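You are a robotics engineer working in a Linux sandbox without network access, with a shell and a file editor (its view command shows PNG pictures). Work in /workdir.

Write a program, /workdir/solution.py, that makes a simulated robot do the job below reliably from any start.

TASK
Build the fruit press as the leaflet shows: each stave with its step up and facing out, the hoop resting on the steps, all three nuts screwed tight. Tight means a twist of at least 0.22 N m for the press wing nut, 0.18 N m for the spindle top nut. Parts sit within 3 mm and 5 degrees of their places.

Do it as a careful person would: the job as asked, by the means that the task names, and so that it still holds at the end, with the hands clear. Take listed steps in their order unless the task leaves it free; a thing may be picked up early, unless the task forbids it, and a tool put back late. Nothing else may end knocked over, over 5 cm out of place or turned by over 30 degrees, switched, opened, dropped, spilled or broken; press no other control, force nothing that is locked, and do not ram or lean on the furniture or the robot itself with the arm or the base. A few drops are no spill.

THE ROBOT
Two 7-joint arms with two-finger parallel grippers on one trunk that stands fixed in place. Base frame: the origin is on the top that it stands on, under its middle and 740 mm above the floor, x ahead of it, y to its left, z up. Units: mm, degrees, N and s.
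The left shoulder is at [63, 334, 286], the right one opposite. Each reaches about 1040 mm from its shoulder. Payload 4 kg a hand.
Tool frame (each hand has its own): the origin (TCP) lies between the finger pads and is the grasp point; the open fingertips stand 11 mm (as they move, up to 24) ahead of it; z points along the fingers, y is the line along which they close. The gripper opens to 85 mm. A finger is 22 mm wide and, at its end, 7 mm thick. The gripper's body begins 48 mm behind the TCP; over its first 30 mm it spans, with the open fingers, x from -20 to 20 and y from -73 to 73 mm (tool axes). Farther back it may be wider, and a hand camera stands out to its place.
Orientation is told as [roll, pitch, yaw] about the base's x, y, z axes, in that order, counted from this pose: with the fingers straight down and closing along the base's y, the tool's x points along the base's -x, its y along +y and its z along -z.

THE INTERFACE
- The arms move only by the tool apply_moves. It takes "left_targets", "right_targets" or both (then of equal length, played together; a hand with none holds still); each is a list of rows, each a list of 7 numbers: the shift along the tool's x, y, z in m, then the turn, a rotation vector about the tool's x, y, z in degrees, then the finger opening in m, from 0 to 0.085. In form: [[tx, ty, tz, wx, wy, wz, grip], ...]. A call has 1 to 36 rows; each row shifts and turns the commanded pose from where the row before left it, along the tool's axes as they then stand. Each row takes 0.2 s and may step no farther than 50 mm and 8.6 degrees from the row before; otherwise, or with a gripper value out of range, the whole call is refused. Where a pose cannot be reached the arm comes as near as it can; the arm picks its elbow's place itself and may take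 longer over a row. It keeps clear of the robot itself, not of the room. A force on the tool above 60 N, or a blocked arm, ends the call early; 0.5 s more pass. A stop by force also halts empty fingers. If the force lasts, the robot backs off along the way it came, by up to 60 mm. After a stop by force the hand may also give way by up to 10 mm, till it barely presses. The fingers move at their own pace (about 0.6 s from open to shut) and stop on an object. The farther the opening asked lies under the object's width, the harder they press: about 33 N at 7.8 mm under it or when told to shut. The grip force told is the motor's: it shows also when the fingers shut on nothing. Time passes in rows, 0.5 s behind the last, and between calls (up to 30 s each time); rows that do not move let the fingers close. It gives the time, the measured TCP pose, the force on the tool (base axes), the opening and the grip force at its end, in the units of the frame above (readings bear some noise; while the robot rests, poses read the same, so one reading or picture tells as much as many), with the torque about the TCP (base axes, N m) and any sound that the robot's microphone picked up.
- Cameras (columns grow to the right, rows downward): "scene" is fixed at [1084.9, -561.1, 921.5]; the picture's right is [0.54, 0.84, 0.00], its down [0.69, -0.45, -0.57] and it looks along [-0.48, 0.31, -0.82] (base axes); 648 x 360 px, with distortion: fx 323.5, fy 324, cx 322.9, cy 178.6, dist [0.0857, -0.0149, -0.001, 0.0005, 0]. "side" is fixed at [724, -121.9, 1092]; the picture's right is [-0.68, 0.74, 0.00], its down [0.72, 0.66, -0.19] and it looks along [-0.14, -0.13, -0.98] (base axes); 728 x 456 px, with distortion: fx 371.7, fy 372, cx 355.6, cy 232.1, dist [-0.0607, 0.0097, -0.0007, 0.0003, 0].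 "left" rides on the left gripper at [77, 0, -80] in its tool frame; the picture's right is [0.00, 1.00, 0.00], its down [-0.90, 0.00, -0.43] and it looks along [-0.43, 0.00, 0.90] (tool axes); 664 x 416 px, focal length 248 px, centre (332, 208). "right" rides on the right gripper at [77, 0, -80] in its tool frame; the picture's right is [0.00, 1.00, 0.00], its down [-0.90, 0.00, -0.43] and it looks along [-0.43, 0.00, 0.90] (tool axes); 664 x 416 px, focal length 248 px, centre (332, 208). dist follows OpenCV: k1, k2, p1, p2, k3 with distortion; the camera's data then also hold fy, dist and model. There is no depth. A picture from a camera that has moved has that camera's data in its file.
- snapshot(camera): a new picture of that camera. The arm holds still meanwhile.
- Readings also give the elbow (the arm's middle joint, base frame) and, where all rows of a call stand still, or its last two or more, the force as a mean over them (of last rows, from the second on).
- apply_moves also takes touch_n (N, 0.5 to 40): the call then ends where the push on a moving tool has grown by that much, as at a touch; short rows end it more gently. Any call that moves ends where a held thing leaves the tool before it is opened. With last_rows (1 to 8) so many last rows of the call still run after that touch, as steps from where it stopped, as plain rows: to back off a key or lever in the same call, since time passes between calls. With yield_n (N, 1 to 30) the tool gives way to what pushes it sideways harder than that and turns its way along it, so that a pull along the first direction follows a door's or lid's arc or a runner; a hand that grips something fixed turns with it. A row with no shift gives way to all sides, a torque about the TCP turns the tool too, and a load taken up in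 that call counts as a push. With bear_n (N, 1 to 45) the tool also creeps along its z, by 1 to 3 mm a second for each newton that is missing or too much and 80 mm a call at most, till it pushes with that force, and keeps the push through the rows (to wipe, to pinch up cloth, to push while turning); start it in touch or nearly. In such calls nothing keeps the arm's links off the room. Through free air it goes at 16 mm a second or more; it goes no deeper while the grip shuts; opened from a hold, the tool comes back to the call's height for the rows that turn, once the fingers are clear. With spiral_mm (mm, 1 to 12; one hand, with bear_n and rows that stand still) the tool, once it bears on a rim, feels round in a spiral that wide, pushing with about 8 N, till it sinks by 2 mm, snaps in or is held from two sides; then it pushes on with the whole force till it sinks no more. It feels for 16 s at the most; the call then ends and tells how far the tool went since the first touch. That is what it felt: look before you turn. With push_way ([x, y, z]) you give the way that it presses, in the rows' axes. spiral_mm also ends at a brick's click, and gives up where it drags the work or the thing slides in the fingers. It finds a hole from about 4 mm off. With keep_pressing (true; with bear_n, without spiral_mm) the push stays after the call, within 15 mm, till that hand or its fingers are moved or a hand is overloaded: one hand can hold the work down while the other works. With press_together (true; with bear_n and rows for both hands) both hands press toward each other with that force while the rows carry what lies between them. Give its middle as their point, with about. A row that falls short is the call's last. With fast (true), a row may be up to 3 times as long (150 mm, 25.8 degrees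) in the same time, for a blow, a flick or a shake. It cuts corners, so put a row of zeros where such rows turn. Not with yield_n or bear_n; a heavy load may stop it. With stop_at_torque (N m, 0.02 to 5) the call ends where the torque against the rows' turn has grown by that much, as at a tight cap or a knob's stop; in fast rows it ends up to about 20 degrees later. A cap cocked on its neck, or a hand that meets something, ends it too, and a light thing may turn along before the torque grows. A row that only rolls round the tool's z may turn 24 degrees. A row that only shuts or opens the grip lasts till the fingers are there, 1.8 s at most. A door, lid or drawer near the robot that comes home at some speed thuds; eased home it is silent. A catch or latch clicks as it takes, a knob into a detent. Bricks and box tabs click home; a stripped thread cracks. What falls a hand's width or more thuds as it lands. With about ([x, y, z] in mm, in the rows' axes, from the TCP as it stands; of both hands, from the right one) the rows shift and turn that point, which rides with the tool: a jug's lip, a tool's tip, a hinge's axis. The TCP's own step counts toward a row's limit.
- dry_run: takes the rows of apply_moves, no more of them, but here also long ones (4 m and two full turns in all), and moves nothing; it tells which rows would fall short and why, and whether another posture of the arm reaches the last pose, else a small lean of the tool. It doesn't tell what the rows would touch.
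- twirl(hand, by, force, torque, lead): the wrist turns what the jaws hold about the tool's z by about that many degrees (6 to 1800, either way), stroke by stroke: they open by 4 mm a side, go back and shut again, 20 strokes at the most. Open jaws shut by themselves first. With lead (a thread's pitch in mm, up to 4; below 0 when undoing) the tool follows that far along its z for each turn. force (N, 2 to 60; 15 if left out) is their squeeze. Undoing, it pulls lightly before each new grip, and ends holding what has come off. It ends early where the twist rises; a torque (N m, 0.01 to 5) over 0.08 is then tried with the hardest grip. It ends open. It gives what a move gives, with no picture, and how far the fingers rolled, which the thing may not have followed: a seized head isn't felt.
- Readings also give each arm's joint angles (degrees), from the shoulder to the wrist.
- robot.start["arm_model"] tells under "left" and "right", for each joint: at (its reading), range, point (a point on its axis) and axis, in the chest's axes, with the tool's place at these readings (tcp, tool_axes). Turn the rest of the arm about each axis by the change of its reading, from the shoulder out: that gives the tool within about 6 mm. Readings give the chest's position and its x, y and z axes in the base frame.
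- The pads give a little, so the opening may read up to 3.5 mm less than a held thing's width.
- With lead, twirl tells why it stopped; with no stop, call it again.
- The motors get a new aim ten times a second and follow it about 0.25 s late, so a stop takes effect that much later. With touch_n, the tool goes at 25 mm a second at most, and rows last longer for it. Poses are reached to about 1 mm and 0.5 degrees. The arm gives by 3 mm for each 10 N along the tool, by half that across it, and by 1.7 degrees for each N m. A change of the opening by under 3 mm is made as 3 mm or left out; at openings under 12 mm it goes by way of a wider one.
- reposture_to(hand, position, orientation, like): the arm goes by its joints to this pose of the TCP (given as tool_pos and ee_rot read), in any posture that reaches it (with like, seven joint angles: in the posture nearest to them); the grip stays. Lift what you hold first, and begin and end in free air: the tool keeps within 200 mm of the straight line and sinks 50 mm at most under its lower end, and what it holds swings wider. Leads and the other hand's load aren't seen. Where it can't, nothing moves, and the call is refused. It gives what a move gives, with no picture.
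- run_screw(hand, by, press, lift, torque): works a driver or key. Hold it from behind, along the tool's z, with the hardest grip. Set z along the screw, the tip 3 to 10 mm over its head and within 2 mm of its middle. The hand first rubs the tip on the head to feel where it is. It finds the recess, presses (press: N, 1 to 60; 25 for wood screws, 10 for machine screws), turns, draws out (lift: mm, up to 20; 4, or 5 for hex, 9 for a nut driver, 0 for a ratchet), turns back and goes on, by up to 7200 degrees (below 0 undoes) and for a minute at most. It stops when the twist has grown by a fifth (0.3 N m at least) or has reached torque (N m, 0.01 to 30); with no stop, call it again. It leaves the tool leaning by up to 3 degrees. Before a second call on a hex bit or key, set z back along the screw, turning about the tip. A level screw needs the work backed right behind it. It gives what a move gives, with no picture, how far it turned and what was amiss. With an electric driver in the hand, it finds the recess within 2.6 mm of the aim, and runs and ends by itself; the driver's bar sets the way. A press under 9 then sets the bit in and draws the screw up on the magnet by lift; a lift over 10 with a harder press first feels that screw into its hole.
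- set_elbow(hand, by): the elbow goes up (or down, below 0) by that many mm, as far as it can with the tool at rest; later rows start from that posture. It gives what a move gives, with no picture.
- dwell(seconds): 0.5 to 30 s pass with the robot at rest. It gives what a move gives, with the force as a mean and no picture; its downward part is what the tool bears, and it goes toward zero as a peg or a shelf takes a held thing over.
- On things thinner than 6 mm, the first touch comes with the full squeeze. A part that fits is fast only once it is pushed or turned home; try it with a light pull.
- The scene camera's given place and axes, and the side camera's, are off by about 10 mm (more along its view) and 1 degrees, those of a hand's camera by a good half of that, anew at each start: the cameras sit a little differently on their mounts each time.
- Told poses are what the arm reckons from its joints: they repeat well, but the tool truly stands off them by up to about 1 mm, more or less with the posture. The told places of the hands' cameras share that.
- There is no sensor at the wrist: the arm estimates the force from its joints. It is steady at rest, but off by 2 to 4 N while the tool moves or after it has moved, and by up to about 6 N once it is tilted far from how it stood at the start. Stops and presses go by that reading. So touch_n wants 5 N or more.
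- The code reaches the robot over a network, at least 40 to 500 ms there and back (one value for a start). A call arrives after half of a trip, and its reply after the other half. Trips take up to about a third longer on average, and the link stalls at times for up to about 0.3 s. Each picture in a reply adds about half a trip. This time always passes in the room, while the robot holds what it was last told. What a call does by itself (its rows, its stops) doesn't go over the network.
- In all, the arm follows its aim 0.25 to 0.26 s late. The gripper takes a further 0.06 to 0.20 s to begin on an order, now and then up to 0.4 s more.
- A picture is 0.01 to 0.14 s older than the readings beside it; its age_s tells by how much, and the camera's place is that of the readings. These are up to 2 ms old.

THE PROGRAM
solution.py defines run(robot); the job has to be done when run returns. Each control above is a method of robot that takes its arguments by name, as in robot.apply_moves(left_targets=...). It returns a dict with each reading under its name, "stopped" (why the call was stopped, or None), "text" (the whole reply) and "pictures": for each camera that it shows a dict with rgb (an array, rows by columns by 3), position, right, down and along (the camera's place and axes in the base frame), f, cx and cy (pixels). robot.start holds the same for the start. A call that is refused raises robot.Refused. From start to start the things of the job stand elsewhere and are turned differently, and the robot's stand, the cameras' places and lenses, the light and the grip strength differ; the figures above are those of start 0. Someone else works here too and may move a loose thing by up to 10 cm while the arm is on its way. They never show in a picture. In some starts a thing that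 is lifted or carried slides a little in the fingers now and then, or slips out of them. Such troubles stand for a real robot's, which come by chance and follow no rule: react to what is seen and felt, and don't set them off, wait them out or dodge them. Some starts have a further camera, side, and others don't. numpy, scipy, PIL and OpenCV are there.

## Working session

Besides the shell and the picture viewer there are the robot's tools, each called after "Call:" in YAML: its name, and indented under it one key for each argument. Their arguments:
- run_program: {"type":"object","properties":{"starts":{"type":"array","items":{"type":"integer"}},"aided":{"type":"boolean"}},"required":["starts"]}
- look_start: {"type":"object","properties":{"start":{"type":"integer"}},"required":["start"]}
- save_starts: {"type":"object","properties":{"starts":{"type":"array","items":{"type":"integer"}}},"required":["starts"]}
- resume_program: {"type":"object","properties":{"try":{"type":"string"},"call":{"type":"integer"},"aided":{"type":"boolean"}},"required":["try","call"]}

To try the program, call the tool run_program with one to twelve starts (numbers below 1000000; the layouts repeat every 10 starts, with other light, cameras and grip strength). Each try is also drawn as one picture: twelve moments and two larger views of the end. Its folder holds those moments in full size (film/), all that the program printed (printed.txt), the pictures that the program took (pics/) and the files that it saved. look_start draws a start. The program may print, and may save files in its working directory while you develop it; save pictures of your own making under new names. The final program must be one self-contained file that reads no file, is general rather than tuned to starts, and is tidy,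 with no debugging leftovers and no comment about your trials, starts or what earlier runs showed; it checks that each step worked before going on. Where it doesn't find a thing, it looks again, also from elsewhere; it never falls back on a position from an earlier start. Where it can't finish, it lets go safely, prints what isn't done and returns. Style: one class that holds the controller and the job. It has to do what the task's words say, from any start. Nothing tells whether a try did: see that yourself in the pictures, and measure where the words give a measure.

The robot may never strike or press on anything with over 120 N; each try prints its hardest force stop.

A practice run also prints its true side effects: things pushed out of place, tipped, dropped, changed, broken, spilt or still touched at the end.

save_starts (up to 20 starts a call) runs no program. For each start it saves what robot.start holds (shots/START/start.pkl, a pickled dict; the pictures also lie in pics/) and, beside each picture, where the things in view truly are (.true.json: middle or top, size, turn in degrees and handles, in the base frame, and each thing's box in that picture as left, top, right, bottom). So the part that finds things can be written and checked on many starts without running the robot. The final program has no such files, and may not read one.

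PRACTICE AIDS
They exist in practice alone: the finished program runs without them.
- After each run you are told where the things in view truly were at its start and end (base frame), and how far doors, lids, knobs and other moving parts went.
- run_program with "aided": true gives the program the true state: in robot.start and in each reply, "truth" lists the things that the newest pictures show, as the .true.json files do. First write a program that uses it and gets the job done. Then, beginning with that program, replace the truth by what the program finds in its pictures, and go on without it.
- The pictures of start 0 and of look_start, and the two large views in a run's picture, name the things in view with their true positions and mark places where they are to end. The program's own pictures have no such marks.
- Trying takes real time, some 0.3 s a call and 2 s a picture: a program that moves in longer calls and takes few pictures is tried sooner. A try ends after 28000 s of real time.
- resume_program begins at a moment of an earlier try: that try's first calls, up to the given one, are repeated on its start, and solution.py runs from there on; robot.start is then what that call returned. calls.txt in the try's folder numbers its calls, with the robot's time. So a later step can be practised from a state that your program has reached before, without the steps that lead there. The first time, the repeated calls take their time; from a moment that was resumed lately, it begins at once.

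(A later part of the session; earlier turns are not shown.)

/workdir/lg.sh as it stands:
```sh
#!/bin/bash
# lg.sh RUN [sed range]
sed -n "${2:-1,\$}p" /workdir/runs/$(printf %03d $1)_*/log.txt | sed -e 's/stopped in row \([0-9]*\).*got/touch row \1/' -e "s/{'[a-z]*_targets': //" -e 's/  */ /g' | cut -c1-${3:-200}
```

```bash
cd /workdir && wc -l runs/015_start0/log.txt && ./lg.sh 15 '1,$' 190 | sed -e 's/ J \[.*\]//' | head -230
```

```text
204 runs/015_start0/log.txt
PLAN wing nut right final False score -12.7 grip [0.0, 21.01, 18.97] rpy [0.0, -60.0, -90.0] tool [462.18, -342.51, 29.73] rpy [0.42, 30.55, 131.89] -> [424.76, 51.81, 27.25] rpy [-0.0, -42.
#32 t78.7 apply r [15] at [ 462.1 -342.6 84.8] [ 0.6 30.6 132. ] err [-0.1 -0.1 0.1] F [ 0.5 -1.3 -1.4] T [0.21, -0.06, 0.26] gap 56.4 0.0
#33 snap v000
 fit wing nut share 0.72 n 101 moved [0.51, 0.44, -0.0] [0.13, 0.08, -0.03] -> [475.34, -356.48, 8.9] rpy [90.4, -0.34, -138.36]
#34 t80.5 apply r [1] at [ 462.9 -342.1 60.1] [ 0.6 30.7 132. ] err [0.2 0. 0.3] F [-0.3 -1.7 -0.7] T [0.21, -0.19, 0.38] gap 56.4 0.0
#35 t82.8 apply r 2, 'touch_n': 10} at [ 463.4 -342.3 29.6] [ 0.6 30.7 132. ] err [ 0.7 -0.2 -0.2] F [-0.3 -0.9 -0.7] T [0.07, -0.05, 0.37] gap 56.4 0.0
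#36 t84.3 apply r [1] at [ 463.4 -342.3 29.6] [ 0.7 30.2 132.1] err [ 0.7 -0.2 -0.2] F [ 0. -0.5 -1.2] T [0.03, -0.04, 0.32] gap 42.1 29.7
#37 t85.6 apply r [2] at [ 462.8 -342.3 60.5] [ 0.7 30.2 132. ] err [ 0.1 -0.2 0.7] F [-0.4 -0.1 -3.2] T [-0.09, -0.17, 0.2] gap 42.1 29.1
#38 snap v001
 fit wing nut share 0.64 n 91 moved [0.75, -0.1, 0.2] [0.34, -0.34, -0.1] -> [475.7, -356.39, 39.99] rpy [90.37, -0.12, -138.45]
==== taken: call 38, real 15 s
#39 t94.9 apply r [36] at [425.7 52.1 90.3] [ 0.3 -42.4 -29.8] err [ 0.5 0.2 33.2] F [ 0.3 -0.5 -1.8] T [0.15, -0.13, 0.1] gap 42.1 29.6
#40 t96.1 apply r [1] at [426. 52.2 57.1] [ -0.1 -42.3 -29.6] err [ 0.8 0.3 -0. ] F [ 0.4 0.4 -2.7] T [-0.19, -0.24, 0.17] gap 42.1 30.0
#41 snap v002
 fit wing nut share 0.64 n 91 moved [-0.28, 0.31, -0.45] [0.98, -0.49, -0.57] -> [437.46, 45.22, 32.27] rpy [17.94, -0.97, 59.27]
#42 t99.3 apply r 2, 'touch_n': 6} at [426.1 52.3 28.5] [ -1.4 -42.2 -28.3] err [0.4 0.4 3.9] F [ 0.8 -0.5 0.1] T [0.07, -0.08, 0.23] gap 42.1 29.3 
 >> ["touch row 2"]
 SET [437.37, 45.06, 3.66] rpy [18.01, -0.01, 59.69]
#43 t100.9 apply r [1] at [426.1 52.3 28.4] [ -1.4 -42.1 -28.3] err [ 0.5 0.4 -0.1] F [ 1.2 -0.4 -0.3] T [0.12, -0.02, 0.25] gap 56.4 0.0
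#44 t102.2 apply r [2] at [425.8 52. 58.2] [ -1.2 -42.1 -28.3] err [ 0.2 0.1 -0.3] F [ 1.3 -1.1 -3. ] T [-0.01, -0.1, 0.05] gap 56.4 0.0
#45 t107.0 apply r [18] at [437.5 21.1 71.7] [ 0.1 -2.4 -90. ] err [ 0.5 0.5 -0.8] F [-1.1 -0.7 0.2] T [0.12, -0.24, 0.07] gap 85.3 0.1
#46 snap v003
#47 t110.6 apply r [9] at [414.4 14.3 64.7] [ -18.6 7.4 -156.4] err [0.5 1.2 0.3] F [-0.6 -0.8 0.7] T [0.2, -0.12, -0.09] gap 85.3 0.0
#48 snap v004
[0.56, 0.56, 0.53, 0.44, 0.39, 0.36] [435.59, 47.32, 0.96] rpy [0.3, 0.19, 57.77] 0.9042825225060667
==== staged: call 48, real 44 s
PLAN wing nut right final True score 4.7 grip [0.0, 0.0, 28.93] rpy [0.0, 0.0, -90.0] tool [435.77, 47.32, 28.98] rpy [-0.19, 0.3, -32.24] -> [475.28, -182.11, 214.93] rpy [0.0, 0.0, -85.2] 
#49 t126.6 repos r {'position': [435.77009994246646, 47.315545104541, 179.9989012468609], 'orientation': [-0.18768273966428034, 0.2951351105643694, -32.23541471130205]} at [436. 47.4 180.2] 
#50 t128.1 apply r [3] at [436.5 47.6 84. ] [ -0.4 0.4 -32.4] err [0.7 0.3 0. ] F [-0.4 -0.3 0.3] T [0.2, -0.03, 0.18] gap 56.4 0.0
#51 snap v005
 fit wing nut share 0.60 n 166 moved [0.77, -0.77, -0.01] [-0.04, -0.16, 0.2] -> [436.37, 46.54, 0.04] rpy [0.13, 0.14, 57.96]
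#52 t129.9 apply r [1] at [436.4 46.6 59. ] [ -0.3 0.4 -31.9] err [-0.1 0. 0. ] F [-0.8 -0.4 0.1] T [0.2, -0.14, 0.09] gap 56.4 0.1
#53 t132.0 apply r 2, 'touch_n': 10} at [436.2 46.1 28.6] [ -0.3 0.4 -31.9] err [-0.3 -0.5 -0.4] F [-0.4 0.1 1.3] T [0.04, -0.12, 0.16] gap 56.4 0.1
#54 t133.3 apply r [1] at [436.1 46.1 28.7] [ -0.3 -0.1 -31.9] err [-0.4 -0.5 -0.3] F [-0.2 0.1 1. ] T [0.07, -0.1, 0.12] gap 41.6 29.2
#55 t134.7 apply r [2] at [436.4 46.8 59. ] [ -0.3 -0.1 -31.9] err [-0.1 0.2 0. ] F [-0.8 -0.1 -1.4] T [0.02, -0.28, 0.01] gap 41.6 29.4
#56 snap v006
 fit wing nut share 0.65 n 128 moved [0.35, -0.62, -0.01] [-0.14, -0.18, -0.43] -> [436.67, 46.06, 30.33] rpy [-0.1, 0.33, 57.66]
==== taken: call 56, real 61 s
#57 t139.2 apply r [14] at [ 475. -182.8 259.9] [ 0.1 -0.1 -84.7] err [-0.5 -1.3 0.2] F [-1.4 0.8 -2. ] T [-0.13, -0.21, 0.09] gap 41.6 29.1
#58 t140.3 apply r [1] at [ 475.4 -181.5 244.7] [ 0.1 -0.1 -84.7] err [-0.1 0. 0. ] F [-1. -0.9 0.2] T [0.11, -0.2, 0.18] gap 41.6 29.5
#59 snap v007
 fit base share 0.67 n 346 moved [0.3, -0.74, 0.0] [0.0, 0.0, 0.24] -> [557.29, -175.99, 0.0] rpy [0.0, 0.0, 5.03]
 fit wing nut share 0.67 n 128 moved [-0.19, -0.12, 0.02] [0.22, 0.07, -0.16] -> [474.98, -182.26, 216.05] rpy [0.13, -0.02, 4.7]
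==== above: call 59, real 67 s
#60 t142.1 apply r [1] at [ 475. -182.6 235.8] [ 0.1 -0.1 -84.7] err [-1. -0.2 0.1] F [-0.6 -0.4 1. ] T [0.14, -0.2, 0.08] gap 41.6 29.6
#61 t144.4 apply r 6, 'touch_n': 6} at [ 475.7 -182.8 222.5] [ 0. -0.1 -84.7] err [-0.3 -0.4 7.8] F [-0.6 0.3 1.5] T [0.03, -0.18, 0.03] gap 41.6 29.5 
 >> ["touch row 6"]
NUT AT [-0.41, -0.35, 7.85] rpy [0.13, 0.08, -0.33]
==== touch: call 61, real 70 s
#62 t149.3 apply r 8, 'stop_at_torque': 0.35} at [ 475.3 -181.2 222.1] [ 0. 0.3 95.6] err [-0.7 1.2 -0.5] F [-1.4 2.3 -0.1] T [0.15, -0.07, 0.1] gap 41.6 29.3
#63 t150.8 apply r [1] at [ 475.8 -182.8 222. ] [ 0. 0.1 95.6] err [-0.2 -0.4 -0.6] F [-0.5 1.1 0.9] T [-0.06, -0.08, 0.08] gap 56.4 0.2
#64 t152.0 apply r [1] at [ 475.8 -182.7 221.9] [ 0. 0.2 95.7] err [-0.2 -0.3 -0.1] F [-0.7 1.2 0.8] T [-0.07, -0.1, 0.09] gap 56.4 0.0
#65 t155.3 apply r [8] at [ 476.2 -182.9 221.8] [ 0. 0. -84.3] err [ 0.2 -0.5 -0.2] F [ 0.1 -1.2 0.3] T [0.25, -0.12, 0.06] gap 56.4 0.1
#66 snap v008
 HEIGHT 0.61 [-0.09, -0.07, 7.07] rpy [0.24, -0.03, 0.2]
#67 t157.9 apply r [1] at [ 475.9 -182.8 222. ] [ -0.1 0. -84.4] err [-0.1 -0.4 0. ] F [-1.2 -0.9 1. ] T [0.16, -0.14, 0.06] gap 41.6 30.0
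#68 t161.0 apply r 8, 'stop_at_torque': 0.35} at [ 475.3 -181.3 221.9] [-0.2 0.2 95.6] err [-0.7 1.1 -0.1] F [-2.3 0.2 0. ] T [0.27, -0.35, 0.03] gap 41.6 29.8
#69 t162.3 apply r [1] at [ 475.7 -182.7 222. ] [-0.2 0.1 95.6] err [-0.3 -0.3 0. ] F [-1.6 -0.1 -0.1] T [0.06, -0.26, 0.04] gap 56.4 0.1
#70 t163.5 apply r [1] at [ 475.9 -182.6 220.7] [-0.2 0.1 95.6] err [-0.1 -0.2 -0.6] F [-1.4 -0.2 0.3] T [0.11, -0.28, 0.07] gap 56.4 0.1
#71 t166.8 apply r [8] at [ 476. -182.9 221.1] [ 0.2 -0.3 -84.1] err [-0. -0.5 -0.2] F [ 0.6 -0.5 -0.7] T [0.14, -0.04, 0.11] gap 56.4 0.1
#72 snap v009
 HEIGHT 0.57 [0.02, 0.15, 6.27] rpy [0.26, -0.05, 0.51]
#73 t169.3 apply r [1] at [ 476. -182.8 221.2] [ 0.1 -0.3 -84.3] err [-0. -0.4 -0.1] F [ 0. -0.3 0. ] T [0.09, -0.1, 0.11] gap 41.6 29.4
#74 t172.5 apply r 8, 'stop_at_torque': 0.35} at [ 475.6 -180.9 221.1] [-0.1 0. 95.7] err [-0.4 1.5 -0.2] F [-3.6 -0.9 0.3] T [0.15, -0.04, 0.12] gap 41.6 30.2
#75 t174.0 apply r [1] at [ 475.7 -182. 221.2] [-0.1 0. 95.7] err [-0.3 0.4 -0.1] F [-0.7 -0.6 0.4] T [0.06, -0.14, 0.09] gap 56.4 0.1
#76 t175.2 apply r [1] at [ 475.7 -182. 221.1] [-0.1 0. 95.7] err [-0.3 0.4 0.4] F [-0.6 -0.4 0.1] T [0.03, -0.11, 0.09] gap 56.4 0.0
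#77 t178.3 apply r [8] at [ 476.7 -183.2 220.4] [ 0.2 -0.3 -84.4] err [ 0.7 -0.8 -0.3] F [ 0.3 -0.7 -0.6] T [0.13, 0.01, 0.08] gap 56.4 0.1
#78 snap v010
 HEIGHT 0.55 [-0.0, 0.27, 5.41] rpy [0.23, 0.05, 0.1]
#79 t180.9 apply r [1] at [ 475.8 -182.9 220.6] [ 0.2 -0.3 -84.4] err [-0.2 -0.5 -0.1] F [ 0.8 -0.7 -0.3] T [0.17, 0.04, 0.06] gap 41.6 29.6
#80 t184.0 apply r 8, 'stop_at_torque': 0.35} at [ 475.3 -180.5 220.5] [-0.2 0.1 95.6] err [-0.7 1.9 -0.2] F [-3.4 -0.8 -1.1] T [0.26, -0.02, 0.07] gap 41.6 29.6
#81 t185.3 apply r [1] at [ 476. -182.6 220.2] [-0.2 0.1 95.5] err [-0. -0.2 -0.5] F [ 0. 0.1 -0.9] T [0.19, -0.05, 0.08] gap 56.4 0.0
#82 t186.4 apply r [1] at [ 475.9 -182.8 220.1] [-0.2 0.1 95.6] err [-0.1 -0.4 0. ] F [ 0.1 0. -0.9] T [0.19, -0.03, 0.08] gap 56.4 0.1
#83 t189.7 apply r [8] at [ 476. -183. 220.] [ 0.2 -0.2 -84.2] err [-0. -0.6 -0.1] F [-1.4 0.1 -0.3] T [0.07, -0.36, -0.03] gap 56.4 0.1
#84 snap v011
 HEIGHT 0.58 [0.03, 0.38, 4.78] rpy [0.06, -0.08, -0.09]
#85 t192.3 apply r [1] at [ 475.9 -182.8 220.1] [ 0.1 -0.2 -84.3] err [-0.1 -0.4 0. ] F [-1.6 0.3 -0.1] T [0.06, -0.35, -0.03] gap 42.1 29.3
#86 t196.5 apply r 8, 'stop_at_torque': 0.35} at [ 475.3 -180.6 220. ] [-0.1 0. 95.6] err [-0.7 1.8 -0.1] F [-4. 0.8 1. ] T [0.01, -0.12, -0.05] gap 42.1 29.4
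#87 t198.4 apply r [1] at [ 476. -182.5 219.9] [-0.1 0. 95.6] err [-0. -0.1 -0.2] F [-0.5 -0.5 0.7] T [0.0, -0.18, -0.04] gap 56.4 0.1
#88 t199.5 apply r [1] at [ 476. -182.6 219.7] [-0.1 0. 95.6] err [-0. -0.2 0.2] F [-0.4 -0.4 0.5] T [-0.01, -0.16, -0.04] gap 56.4 0.1
#89 t202.8 apply r [8] at [ 476.5 -182.8 218.8] [ 0. -0.2 -84.2] err [ 0.5 -0.4 -0.7] F [-0.7 0. -0.6] T [-0.1, -0.21, -0.01] gap 56.4 0.2
#90 snap v012
 HEIGHT 0.57 [-0.1, 0.34, 4.38] rpy [0.23, -0.02, -0.47]
#91 t205.5 apply r [1] at [ 476. -182.5 219.1] [ -0.1 -0.2 -84.3] err [-0. -0.1 -0.4] F [-1.6 -0.2 0.2] T [-0.13, -0.19, -0.03] gap 42.1 29.4
#92 t209.7 apply r 8, 'stop_at_torque': 0.35} at [ 475.4 -180.9 219. ] [-0.2 0.1 95.5] err [-0.6 1.5 -0.5] F [-1.9 1.1 0.5] T [0.12, -0.15, 0.08] gap 42.1 29.3
#93 t211.1 apply r [1] at [ 476.1 -182.2 219.4] [-0.3 0.2 95.5] err [ 0.1 0.2 -0.1] F [-0.3 0.3 0.5] T [-0.13, -0.18, -0.02] gap 56.4 0.0
#94 t212.2 apply r [1] at [ 476. -182.3 219.3] [-0.2 0.1 95.5] err [-0. 0.1 0.5] F [-0.3 0. 0.3] T [-0.1, -0.19, -0.02] gap 56.4 0.0
#95 t215.5 apply r [8] at [ 475.8 -182.8 218.8] [ 0.2 -0.3 -84.2] err [-0.2 -0.4 -0. ] F [-0.2 -0.9 0.3] T [0.2, 0.04, 0.05] gap 56.4 0.1
#96 snap v013
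 HEIGHT 0.54 [-0.01, 0.36, 3.86] rpy [-0.08, -0.05, -0.46]
#97 t218.1 apply r [1] at [ 475.7 -182.8 219. ] [ 0.1 -0.3 -84.4] err [-0.3 -0.4 0.2] F [ 0. -1.2 0.7] T [0.21, 0.16, 0.04] gap 42.1 29.2
#98 t221.2 apply r 8, 'stop_at_torque': 0.35} at [ 475.2 -180.5 218.8] [-0.2 -0.2 95.6] err [-0.8 1.9 -0. ] F [-3.3 -0.3 0.4] T [0.14, -0.15, -0.11] gap 42.1 29.6
#99 t222.6 apply r [1] at [ 476.1 -183.1 218.9] [ 0.1 0.3 95.5] err [ 0.1 -0.7 0.1] F [0. 0.6 0.2] T [-0.1, -0.1, -0.09] gap 56.4 0.0
#100 t223.7 apply r [1] at [ 476. -183.2 218.8] [ 0.2 0.3 95.5] err [-0. -0.8 0.6] F [-0.2 0.4 0.5] T [-0.08, -0.13, -0.1] gap 56.4 0.1
#101 t226.9 apply r [8] at [ 476.3 -182.5 218.1] [ 0.1 -0.3 -84.5] err [ 0.3 -0.1 -0.1] F [-0.9 0.3 -0.2] T [0.05, -0.32, 0.19] gap 56.4 0.0
#102 snap v014
 HEIGHT 0.57 [-0.05, 0.27, 3.29] rpy [0.11, -0.02, -0.68]
#103 t229.4 apply r [1] at [ 475.9 -182.2 218.5] [ 0. -0.3 -84.1] err [-0.1 0.2 0.3] F [-1.8 0.5 1.1] T [0.02, -0.26, 0.21] gap 42.1 29.9
#104 t232.5 apply r 8, 'stop_at_torque': 0.35} at [ 475.2 -180.7 218.2] [-0.2 0.1 95.6] err [-0.8 1.7 -0. ] F [-0.9 0.8 -0.6] T [0.09, 0.07, 0.09] gap 42.1 29.5
#105 t234.3 apply r [1] at [ 476.1 -182.8 218.4] [-0.2 0.1 95.6] err [ 0.1 -0.4 0.2] F [-0.5 0.1 -0.7] T [-0.07, 0.0, 0.03] gap 56.4 0.1
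#106 t235.4 apply r [1] at [ 476. -182.8 217.1] [-0.2 0.1 95.6] err [-0. -0.4 -0.5] F [-0.3 0. 0. ] T [-0.06, 0.03, 0.09] gap 56.4 0.1
#107 t238.7 apply r [8] at [ 476.4 -183.2 217.6] [ 0.2 -0.3 -84.2] err [ 0.4 -0.8 0. ] F [-1. -0.6 0.6] T [0.13, -0.22, 0.13] gap 56.4 0.1
#108 snap v015
 HEIGHT 0.52 [-0.02, 0.27, 2.52] rpy [0.22, -0.08, -0.83]
#109 t241.2 apply r [1] at [ 475.7 -182.6 217.9] [ 0.1 -0.3 -84.3] err [-0.3 -0.2 0.3] F [-1.7 -0.9 1.5] T [0.15, -0.16, 0.13] gap 42.1 30.0
#110 t244.4 apply r 8, 'stop_at_torque': 0.35} at [ 475.2 -180.5 217.7] [-0.4 -0.2 95.6] err [-0.8 1.9 0.1] F [-2.3 0.8 0. ] T [0.34, 0.0, 0.09] gap 42.1 29.7
#111 t246.0 apply r [1] at [ 475.9 -183. 217.7] [-0.1 0.2 95.6] err [-0.1 -0.6 0.1] F [ 0.1 -0.7 -0.3] T [0.18, 0.0, 0.09] gap 56.4 0.1
#112 t247.1 apply r [1] at [ 475.9 -183.2 216.4] [ 0. 0.2 95.6] err [-0.1 -0.8 -0.6] F [ 0.3 -1.1 0.3] T [0.19, 0.01, 0.08] gap 56.4 0.1
#113 t250.3 apply r [8] at [ 476.4 -183.1 216.8] [ 0.1 -0.1 -84.3] err [ 0.4 -0.7 -0.2] F [-0.7 0.4 -0.7] T [0.14, -0.42, -0.01] gap 56.4 0.1
#114 snap v016
 HEIGHT 0.49 [0.03, 0.34, 1.2] rpy [0.08, 0.16, -1.7]
#115 t252.6 apply r [1] at [ 475.9 -183. 217.7] [ 0.1 -0.1 -84.4] err [-0.1 -0.6 0.7] F [-1.2 0.1 0.1] T [0.18, -0.36, 0.0] gap 42.1 29.5
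#116 t254.5 apply r 5, 'stop_at_torque': 0.3} at [ 475.6 -182.9 217.6] [ 0.1 -0.1 -99.3] err [-0.4 -0.5 0.6] F [-0.5 -0.8 2.2] T [0.1, -0.05, 0.0] gap 42.1 29.4
#117 t256.5 apply r 5, 'stop_at_torque': 0.3} at [ 475. -182.7 217.6] [ 0.1 -0.2 -114.3] err [-1. -0.3 0.6] F [-2.6 0.8 3.1] T [-0.1, -0.18, -0.09] gap 42.1 29.4
#118 t258.5 apply r 5, 'stop_at_torque': 0.3} at [ 474.8 -182.6 217.5] [ 0.2 -0.2 -129.1] err [-1.2 -0.2 0.5] F [-3.1 1.9 0.7] T [-0.04, -0.2, -0.02] gap 42.1 29.4
#119 t260.4 apply r 5, 'stop_at_torque': 0.3} at [ 474.6 -182.3 217.5] [ 0.2 -0.2 -144.4] err [-1.4 0.1 0.5] F [-3.1 0.5 0.2] T [0.12, -0.25, 0.04] gap 42.1 29.8
#120 t262.3 apply r 5, 'stop_at_torque': 0.3} at [ 474.6 -181.8 217.3] [ 0.2 -0.3 -159.3] err [-1.4 0.6 0.3] F [-2.2 0. 1.5] T [0.35, -0.05, 0.06] gap 42.1 29.1
#121 t264.3 apply r 5, 'stop_at_torque': 0.3} at [ 474.5 -181.5 217.3] [ 0.2 -0.2 -174.1] err [-1.5 0.9 0.3] F [-3.5 0.4 2.8] T [0.38, 0.03, 0.13] gap 42.1 29.7
#122 t266.3 apply r 5, 'stop_at_torque': 0.3} at [ 474.4 -181.3 217.2] [ 0.2 -0.1 170.6] err [-1.6 1.1 0.2] F [-3.4 0.6 1.5] T [0.11, 0.0, 0.09] gap 42.1 29.3
#123 t268.4 apply r 5, 'stop_at_torque': 0.3} at [ 474.5 -181.1 217.1] [ 0.2 -0.1 155.6] err [-1.5 1.3 0.1] F [-1.3 1.5 0.2] T [0.26, 0.01, 0.0] gap 42.1 29.0
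#124 t270.7 apply r 5, 'stop_at_torque': 0.3} at [ 474.6 -180.8 217.1] [ 0.2 0.2 140.9] err [-1.4 1.6 0.1] F [-2.3 2.6 1.2] T [0.13, 0.06, 0.09] gap 42.1 30.0
#125 t272.6 apply r 5, 'stop_at_torque': 0.3} at [ 474.8 -180.8 217. ] [ 0.1 0.2 125.7] err [-1.2 1.6 0. ] F [-1.9 3.6 0.1] T [0.07, 0.04, -0.05] gap 42.1 29.4
#126 t274.6 apply r 5, 'stop_at_torque': 0.3} at [ 475.1 -180.7 217. ] [ 0.1 0.2 110.8] err [-0.9 1.7 0. ] F [-2.5 2.5 0.3] T [0.26, 0.09, 0.01] gap 42.1 29.1
#127 t276.5 apply r 5, 'stop_at_torque': 0.3} at [ 475.3 -180.7 216.9] [ 0. 0.1 95.8] err [-0.7 1.7 -0.1] F [-3.3 2.5 1.1] T [0.22, -0.11, -0.01] gap 42.1 29.7
#128 t278.3 apply r [1] at [ 475.3 -180.7 216.9] [ 0. 0.1 95.8] err [-0.7 1.7 -0.1] F [-1.3 -0.9 0.6] T [0.12, -0.25, -0.03] gap 56.4 0.0
#129 t279.4 apply r [1] at [ 475.9 -182.6 216.6] [ 0. 0.1 95.8] err [-0.1 -0.2 0.3] F [-1.2 -0.4 0.7] T [0.02, -0.15, 0.02] gap 56.4 0.1
#130 t282.8 apply r [8] at [ 476.2 -183. 216.2] [ 0.1 -0.1 -84.2] err [ 0.2 -0.6 -0.1] F [-0.4 -0.7 0.6] T [0.21, -0.14, -0.02] gap 56.4 0.0
#131 snap v017
 HEIGHT 0.51 [0.13, 0.42, 1.07] rpy [0.05, 0.05, -0.93]
#132 t285.4 apply r [1] at [ 475.9 -182.9 216.7] [ -0.1 -0.4 -84.5] err [-0.1 -0.5 0.4] F [-1. -1. 1.3] T [0.23, -0.02, -0.03] gap 42.1 29.5
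#133 t287.3 apply r 5, 'stop_at_torque': 0.3} at [ 475.6 -182.5 216.7] [ -0.1 -0.4 -99.5] err [-0.4 -0.1 0.4] F [ 0. -0.3 1.4] T [0.01, 0.14, 0.05] gap 42.1 29.2
#134 t289.7 apply r 5, 'stop_at_torque': 0.3} at [ 475.3 -182.5 216.6] [ 0. 0. -114.5] err [-0.7 -0.1 0.3] F [ 0.5 -0.5 0. ] T [0.12, 0.07, 0.11] gap 42.1 28.9
#135 t291.6 apply r 5, 'stop_at_torque': 0.3} at [ 475.1 -182.3 216.6] [ 0. 0. -129.4] err [-0.9 0.1 0.3] F [-2. 0.3 1.3] T [0.1, 0.05, 0.11] gap 42.1 29.0
#136 t293.5 apply r 5, 'stop_at_torque': 0.3} at [ 475. -182.5 216.6] [ 0. -0.1 -144.2] err [-1. -0.1 0.3] F [-3.3 0.3 1.1] T [0.21, -0.06, 0.07] gap 42.1 29.8
#137 t295.5 apply r 5, 'stop_at_torque': 0.3} at [ 474.8 -182.3 216.5] [ 0. -0.1 -159.2] err [-1.2 0.1 0.2] F [-2.3 0.6 0.7] T [0.08, 0.0, 0.04] gap 42.1 29.6
#138 t297.4 apply r 5, 'stop_at_torque': 0.3} at [ 474.8 -182. 216.5] [ 0. -0.2 -174.4] err [-1.2 0.4 0.2] F [-4.3 1.3 0.1] T [0.0, -0.05, 0.17] gap 42.1 29.6
#139 t299.4 apply r 5, 'stop_at_torque': 0.3} at [ 474.4 -181.5 216.4] [ 0.1 0. 170.9] err [-1.6 0.9 0.1] F [-4.4 0.7 1.3] T [0.22, -0.04, 0.07] gap 42.1 29.2
#140 t301.3 apply r 5, 'stop_at_torque': 0.3} at [ 474.5 -181.2 216.4] [ 0.1 -0.1 156. ] err [-1.5 1.2 0.1] F [-4.2 0.9 0.8] T [0.17, -0.13, 0.06] gap 42.1 28.9
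#141 t303.2 apply r 5, 'stop_at_torque': 0.3} at [ 474.6 -181. 216.3] [ 0. 0.1 141. ] err [-1.4 1.4 -0. ] F [-2.1 1.5 1.5] T [0.28, -0.15, -0.02] gap 42.1 30.0
#142 t305.1 apply r 5, 'stop_at_torque': 0.3} at [ 475. -180.8 216.3] [ 0. -0.1 125.9] err [-1. 1.6 -0. ] F [-3. 2.6 1.3] T [0.24, -0.19, 0.17] gap 42.1 29.4
#143 t307.0 apply r 5, 'stop_at_torque': 0.3} at [ 475.2 -180.7 216.2] [ -0.1 -0.1 110.9] err [-0.8 1.7 -0.1] F [-3.4 1.9 1. ] T [0.27, -0.14, 0.06] gap 42.1 29.8 J [ -13 32 -50 94 26 67 -11
#144 t308.9 apply r 5, 'stop_at_torque': 0.3} at [ 475.4 -180.6 216.1] [-0.1 0.1 95.6] err [-0.6 1.8 -0.2] F [-1.7 2.8 1.1] T [0.27, -0.05, 0.0] gap 42.1 28.9
#145 t310.3 apply r [1] at [ 476.4 -182.9 216.3] [-0.1 0.1 95.6] err [ 0.4 -0.5 -0. ] F [-1. -0.2 1.1] T [0.21, -0.06, -0.07] gap 56.4 0.0
#146 t311.5 apply r [1] at [ 476.3 -182.7 216.1] [-0.1 0.1 95.6] err [ 0.3 -0.3 0.4] F [-0.8 0.1 0.8] T [0.16, -0.03, -0.07] gap 56.4 0.0
#147 t315.1 apply r [8] at [ 476.1 -183. 215.8] [ -0.1 -0.3 -84.1] err [ 0.1 -0.6 0.1] F [-0.6 0.3 -0.1] T [0.02, -0.2, 0.16] gap 56.4 0.1
#148 snap v018
 HEIGHT 0.49 [-0.04, 0.21, 0.2] rpy [0.12, 0.09, -0.96]
#149 t317.8 apply r [1] at [ 476. -182.9 215.9] [ -0.1 -0.4 -84.3] err [-0. -0.5 0.2] F [-1.1 0.6 0.1] T [-0.02, -0.23, 0.16] gap 42.1 29.1
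#150 t319.8 apply r 5, 'stop_at_torque': 0.3} at [ 475.8 -182.8 215.8] [ -0.1 -0.4 -99.4] err [-0.2 -0.4 0.1] F [-0.4 1. 0. ] T [-0.11, -0.04, -0.08] gap 42.1 29.6
#151 t322.1 apply r 5, 'stop_at_torque': 0.3} at [ 475.5 -182.8 215.8] [ 0. 0. -114.5] err [-0.5 -0.4 0.1] F [-0.3 0.1 0.6] T [0.05, -0.01, 0.09] gap 42.1 29.4
#152 t324.1 apply r 5, 'stop_at_torque': 0.3} at [ 474.9 -182.6 215.8] [ 0. -0.2 -129.2] err [-1.1 -0.2 0.1] F [-3.6 -0.8 1.6] T [0.2, 0.18, 0.05] gap 42.1 29.6
#153 t326.4 apply r 5, 'stop_at_torque': 0.3} at [ 474.7 -182.3 215.7] [ 0.1 -0.3 -144.4] err [-1.3 0.1 -0. ] F [-2.9 -0.9 1.3] T [0.43, 0.25, 0.07] gap 42.1 28.9
#154 t328.3 apply r 5, 'stop_at_torque': 0.3} at [ 474.5 -182.1 215.7] [ 0.1 -0.2 -159.2] err [-1.5 0.3 -0. ] F [-3.3 0.7 0.7] T [0.11, 0.01, 0.02] gap 42.1 29.5
#155 t330.2 apply r 5, 'stop_at_torque': 0.3} at [ 474.4 -181.9 215.6] [ 0.1 -0.1 -174.4] err [-1.6 0.5 -0.1] F [-4.9 2.2 1.3] T [0.09, -0.05, -0.01] gap 42.1 29.8 J [-22 44 -74 94 43 76 -53
#156 t332.1 apply r 5, 'stop_at_torque': 0.3} at [ 474.4 -181.5 215.6] [ 0.1 -0.1 170.9] err [-1.6 0.9 -0.1] F [-5. 2.4 1.8] T [0.19, -0.15, 0.08] gap 42.1 29.7
#157 t334.1 apply r 5, 'stop_at_torque': 0.3} at [ 474.7 -181.3 215.4] [ 0.2 0. 155.9] err [-1.3 1.1 -0.3] F [-4.4 1.4 1.2] T [0.23, 0.13, 0.14] gap 42.1 29.3
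#158 t336.0 apply r 5, 'stop_at_torque': 0.3} at [ 474.9 -181.1 215.4] [ 0.1 -0.2 140.9] err [-1.1 1.3 -0.3] F [-4. 3.5 0.5] T [0.18, -0.11, 0.09] gap 42.1 29.7
#159 t338.0 apply r 5, 'stop_at_torque': 0.3} at [ 475.1 -181. 215.3] [ 0. -0.2 125.6] err [-0.9 1.4 -0.4] F [-3.7 2.9 0.8] T [0.17, 0.03, 0.04] gap 42.1 29.7
#160 t339.9 apply r 5, 'stop_at_torque': 0.3} at [ 475.4 -180.4 215.5] [ -0.1 -0.1 110.9] err [-0.6 2. -0.2] F [-4. 2.7 0.3] T [0.19, -0.09, 0.03] gap 42.1 29.1
#161 t341.8 apply r 5, 'stop_at_torque': 0.3} at [ 475.6 -180.4 215.4] [-0.1 0. 95.8] err [-0.4 2. -0.3] F [0.6 3.4 0.4] T [0.24, -0.15, 0.03] gap 42.1 29.6
#162 t344.4 apply r [1] at [ 475.7 -180.4 215.3] [-0.1 -0.1 95.7] err [-0.3 2. -0.4] F [-0.2 -1.6 0.6] T [0.22, -0.11, -0.03] gap 56.4 0.2
#163 t345.5 apply r [1] at [ 475.8 -182.8 215.1] [ 0. -0.1 95.7] err [-0.2 -0.4 0. ] F [-0.6 -1.1 0.3] T [0.16, -0.12, 0.03] gap 56.4 0.0
#164 t349.1 apply r [8] at [ 475.4 -182.7 215.5] [ 0. -0.2 -84.4] err [-0.6 -0.3 0.4] F [-1.2 -0.5 0.9] T [0.06, -0.27, 0.09] gap 56.4 0.0
#165 snap v019
 HEIGHT 0.48 [-0.15, 0.3, -0.66] rpy [0.02, -0.25, 0.14]
#166 t351.7 apply r [1] at [ 475.7 -182.6 215.6] [ 0.1 -0.2 -84.4] err [-0.3 -0.2 0.5] F [-0.8 0.3 0.9] T [0.05, -0.67, 0.09] gap 42.1 29.9
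#167 t353.7 apply r 5, 'stop_at_torque': 0.3} at [ 475.6 -182.5 215.5] [ 0.1 -0.2 -99. ] err [-0.4 -0.1 0.4] F [-1.1 0.3 0.7] T [-0.01, -0.32, 0.4] gap 42.1 30.0
#168 t355.6 apply r 5, 'stop_at_torque': 0.3} at [ 475.3 -182.7 215.2] [ 0. -0.4 -114.3] err [-0.7 -0.3 0.1] F [-0.8 -0.9 0.7] T [0.13, -0.14, 0.14] gap 41.3 26.9
#169 t358.1 apply r 5, 'stop_at_torque': 0.3} at [ 475.5 -181.9 215.1] [ 0.1 -0.2 -129.7] err [-0.5 0.5 0. ] F [-2.7 -0.2 0.9] T [0.1, 0.06, -0.19] gap 37.5 17.5
#170 t360.1 apply r 5, 'stop_at_torque': 0.3} at [ 476.5 -182.3 215.3] [ 0. 0.1 -141.6] err [0.5 0.1 0.2] F [-1.2 -0.3 1. ] T [0.05, -0.21, 0.03] gap 31.3 0.1 
 >> ['stopped in row 5 (right hand): the held thing left the tool; the commanded pose is now the measured one']
#171 t362.0 dwell r [1] at [ 476.5 -182.3 215.3] [ 0. 0.1 -141.4] err [0. 0. 0.] F [-1.1 -0.4 1.1] T [0.03, -0.21, 0.03] gap 31.6 0.0
#172 t363.6 apply r [1] at [ 476.5 -182.3 215.3] [ 0. 0.1 -141.4] err [0. 0. 0.] F [-1. -0.3 1.1] T [0.04, -0.2, 0.02] gap 56.4 0.0
#173 snap v020
 HEIGHT 0.26 [-0.06, 0.22, 0.13] rpy [0.06, 0.01, 164.1]
==== tight: call 173, real 317 s
#174 t377.4 twirl r {'by': 60, 'force': 30, 'lead': 1.25, 'torque': 0.2} at [ 475.6 -182.1 215.2] [ -0.1 0.1 -164. ] err [-0.9 0.2 -0.1] F [ 0.2 -0.3 0.4] T [0.07, 0.02, 0.02] gap 25.1 0.1 J
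 >> ['fingers rolled: 12.0', 'strokes: 2', 'stopped: the twist at the wrist rose to the torque asked for']
#175 snap v021
 HEIGHT 0.21 [0.01, 0.09, 0.29] rpy [0.09, -0.1, 164.9]
#176 t392.9 twirl r {'by': 60, 'force': 30, 'lead': 1.25, 'torque': 0.35} at [ 475.9 -182.2 215. ] [ -0.1 -0.1 141.7] err [ 0.3 -0.1 -0.2] F [ 0.2 0.2 -0.7] T [-0.01, -0.05, 0.03] gap 25.7 0
 >> ['fingers rolled: 43.0', 'strokes: 2', 'stopped: the twist at the wrist rose to the torque asked for']
#177 snap v022
 HEIGHT 0.31 [0.43, 0.45, 2.54] rpy [0.41, 0.03, 163.62]
#178 t395.3 apply r [2] at [ 475.2 -182.8 255.2] [ -0.1 0. 141.6] err [-0.7 -0.6 0.2] F [ 0.3 -0.1 0.3] T [0.04, -0.03, -0.07] gap 25.7 0.0
#179 snap v023
 HEIGHT 0.28 [0.25, 0.33, 3.64] rpy [0.35, -0.26, 164.92]
==== turned: call 179, real 361 s
PLAN bar right final True score 1.7 grip [-9.98, 0.0, 23.29] rpy [0.0, -30.0, 0.0] tool [274.98, -335.0, 41.29] rpy [0.0, -30.0, 180.0] -> [547.04, -176.08, 253.79] rpy [0.0, -30.0, 4.8] 0.1
#180 t398.3 apply r [1] at [ 475.2 -182.6 254.7] [ -0.1 -0.1 141.7] err [-0.7 -0.4 -0.3] F [0.2 0. 0.3] T [0.02, -0.04, -0.07] gap 25.7 0.1
#181 t400.0 apply r [1] at [ 475.2 -182.6 254.7] [ -0.1 -0.1 141.7] err [-0.7 -0.4 -0.3] F [ 0.2 -0.1 0.2] T [0.04, -0.03, -0.07] gap 25.7 0.0
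#182 t403.7 apply r [12] at [ 273.9 -334.7 95.7] [ -0.1 -30.2 -179.9] err [-1.1 0.3 -0.6] F [-1.6 -1.6 3.2] T [0.17, -0.46, -0.13] gap 40.8 0.0
#183 snap v024
 fit bar share 0.50 n 213 moved [-0.25, -0.11, -0.01] [0.2, -0.45, 0.03] -> [264.75, -335.11, 17.99] rpy [-0.2, 0.45, -179.97]
#184 t408.9 repos r {'position': [274.5478332656829, -335.1848805222306, 179.9962000570033], 'orientation': [-0.2343684598623488, -29.549706046746472, -179.85159418093906]} at [ 274.5 -335. 
#185 t410.6 apply r [3] at [ 274.4 -335.2 71.1] [ -0.1 -29.6 -179.6] err [-0.1 -0. -0.3] F [-0.7 -2.1 4. ] T [0.26, -0.5, -0.16] gap 40.8 0.0
#186 t412.8 apply r 2, 'touch_n': 10} at [ 274.9 -335.2 41.4] [ -0.1 -29.6 -179.6] err [ 0.4 -0. 0. ] F [-0.8 -1.7 4. ] T [0.28, -0.62, -0.09] gap 40.8 0.1
#187 t414.3 apply r [1] at [ 274.8 -335. 41.5] [ -0.1 -29.5 -179.9] err [0.3 0.2 0.1] F [-0.5 -1.9 3.9] T [0.3, -0.56, -0.09] gap 28.1 32.8
#188 t415.7 apply r [2] at [ 274.5 -334.8 71.9] [ -0.2 -29.5 -179.9] err [-0. 0.4 0.5] F [-1.6 -1.1 2.4] T [0.14, -0.59, -0.29] gap 18.4 2.3
#189 snap v025
 fit bar share 0.10 n 137 moved [0.98, -0.16, -0.55] [-0.15, -1.44, -0.21] -> [265.43, -334.89, 47.85] rpy [-0.03, 1.89, 179.79]
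==== taken: call 189, real 380 s
#190 t417.3 apply r [32] at [ 274.3 -334.9 73.4] [ -0.1 -29.5 -179.9] err [-272.5 -158.8 -225.5] F [-2. -1.1 2.1] T [0.14, -0.67, -0.23] gap 15.7 0.1 
 >> ['stopped in row 1 (right hand): the held thing left the tool; the commanded pose is now the measured one']
```

```bash
cd /workdir && cat dev.py | head -80; python - <<'E'
import cv2,numpy as np
r='runs/015_start0/'
a=[cv2.resize(cv2.imread(r+f'v{n:03d}.png')[100:400,170:500],None,fx=2,fy=2,interpolation=cv2.INTER_CUBIC) for n in (19,22,24,25)]
cv2.imwrite('v/a.png',np.vstack([np.hstack(a[:2]),np.hstack(a[2:])]))
E
```

```text
"""offline helpers on top of the src pieces"""
import glob, json, inspect, pickle, time
for f in sorted(glob.glob('/workdir/src/[a-d]_*.py')): exec(compile(open(f).read(),f,'exec'))
from util import sheet
np.set_printoptions(precision=2,suppress=True,linewidth=170)
MR=shift(-2.9,3.15,-3.25)@turn([0.04,0.6,0.55]); ML=shift(2.1,-1.43,-1.29)@turn([0.55,-0.64,-0.22])
def V(p,M=np.eye(4),gap=85):
    d=json.load(open(p.replace('.png','.json'))); d['rgb']=np.ascontiguousarray(cv2.imread(p)[:,:,::-1])
    v=make_view(d,M); v.name=p; v.state=d.get('state')
    if 'dist' not in d and gap is not None:
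        if 'mask_fingers' in globals(): mask_fingers(v,gap)
        else:
            for sx in (0,1):
                P=np.array([(248,245),(222,245),(170,305),(70,335),(0,400),(0,416),(332,416),(332,385),(230,385),(232,330),(252,290)])
                if sx: P[:,0]=664-P[:,0]+4
                cv2.fillPoly(v.free,[P],0)
    return v
def show(T): return f'{T[:3,3]} rpy {Rotation.from_matrix(T[:3,:3]).as_euler("xyz",degrees=True)}'
def draw(v,items,k=3,crop=True,others=(),gain=1.3,size=None):
    im=cv2.resize(np.clip(v.rgb[:,:,::-1]*gain,0,255).astype('u1'),None,fx=k,fy=k,interpolation=cv2.INTER_CUBIC); allp=[]
    for s,T in items:
        p,w=visible_edges(s,T,v.pose[:3,3],others); px=project(v,place(T,p)); px=px[in_sight(v,px)]; allp.append(px)
        for q in px: cv2.circle(im,tuple(np.round(((q+.5)*k-.5)*16).astype(int)),14,(0,255,0),-1,cv2.LINE_AA,4)
    allp=np.concatenate(allp)
    if crop and len(allp):
        a=np.maximum(allp.min(0)-8,0)*k; b=(allp.max(0)+8)*k; im=im[int(a[1]):int(b[1]),int(a[0]):int(b[0])]
    if size: f=size/max(im.shape[:2]); im=cv2.resize(im,None,fx=f,fy=f,interpolation=cv2.INTER_AREA if f<1 else cv2.INTER_CUBIC)
    return im
def fitdims(make,names,groups,spread=(5,5,0,0,0,5),rounds=(3,2,1.5,1.5,1.5),**fixed):
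    """groups: list of [pose, views, others]; fits dimension parameters by coordinate search on edge agreement"""
    P={n:p.default for n,p in inspect.signature(make).parameters.items()}; P.update(fixed)
    def score(P,sig):
        s=make(**P); t=0;n=0
        for T,views,others in groups:
            for v in views:
                p,w=visible_edges(s,T,v.pose[:3,3],others); px,nr=edge_pixels(v,place(T,p),w@T[:3,:3].T); k=in_sight(v,px)
                if k.sum()<1: continue
                o,c=find_edges(v,px[k],nr[k],2.5*sig); t+=(c**2/(c**2+16)*np.exp(-(o/sig)**2)).sum(); n+=k.sum()
        return t/n
    for step,sig in [(1.5,1.5),(.7,1),(.3,.7),(.15,.6)]:
        for g in groups: r=fit(make(**P),g[0],g[1],spread,(4,3,2,1.5),g[2]); g[0]=r.pose
        for n in names:
            best=score(P,sig)
            for d in (step,-step):
                while True:
                    Q=dict(P); Q[n]+=d; sc=score(Q,sig)
                    if sc>best: best=sc;P=Q
                    else: break
    print({n:round(P[n],2) for n in names},'score',round(best,3))
    for g in groups: print('  ',show(g[0]))
    return P
def W(run,*ii):
    """views saved by the harness"""
    out=[]
    d0=glob.glob(f'/workdir/runs/{run:03d}_*')[0] if isinstance(run,int) else '/workdir/runs/'+run
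    for i in ii:
        p=f'{d0}/v{i:03d}.png'; d=json.load(open(p[:-3]+'json'))
        v=V(p,np.array(d['mount']),d['state'][d['hand']+'_finger_gap']); v.things=[(n,np.array(T)) for n,T in d['things']]; v.truth=d['truth']; v.hand=d['hand']; out.append(v)
    return out
def thing(v,name,k=0): return [T for n,T in v.things if n==name][k]
ims=[]
def go(make,names,T,views,spread=(5,5,0,0,0,5),others=(),n=2,size=500,**kw):
    r=fit(make(**kw),T,views,spread,others=others); print(make.__name__,show(r.pose),r.share,r.count)
    g=[[r.pose,views,others]]; P=fitdims(make,names,g,spread,**kw)
    for v in views[:n]: ims.append(draw(v,[(make(**P),g[0][0])],4,size=size,others=others))
    return g[0][0]
```

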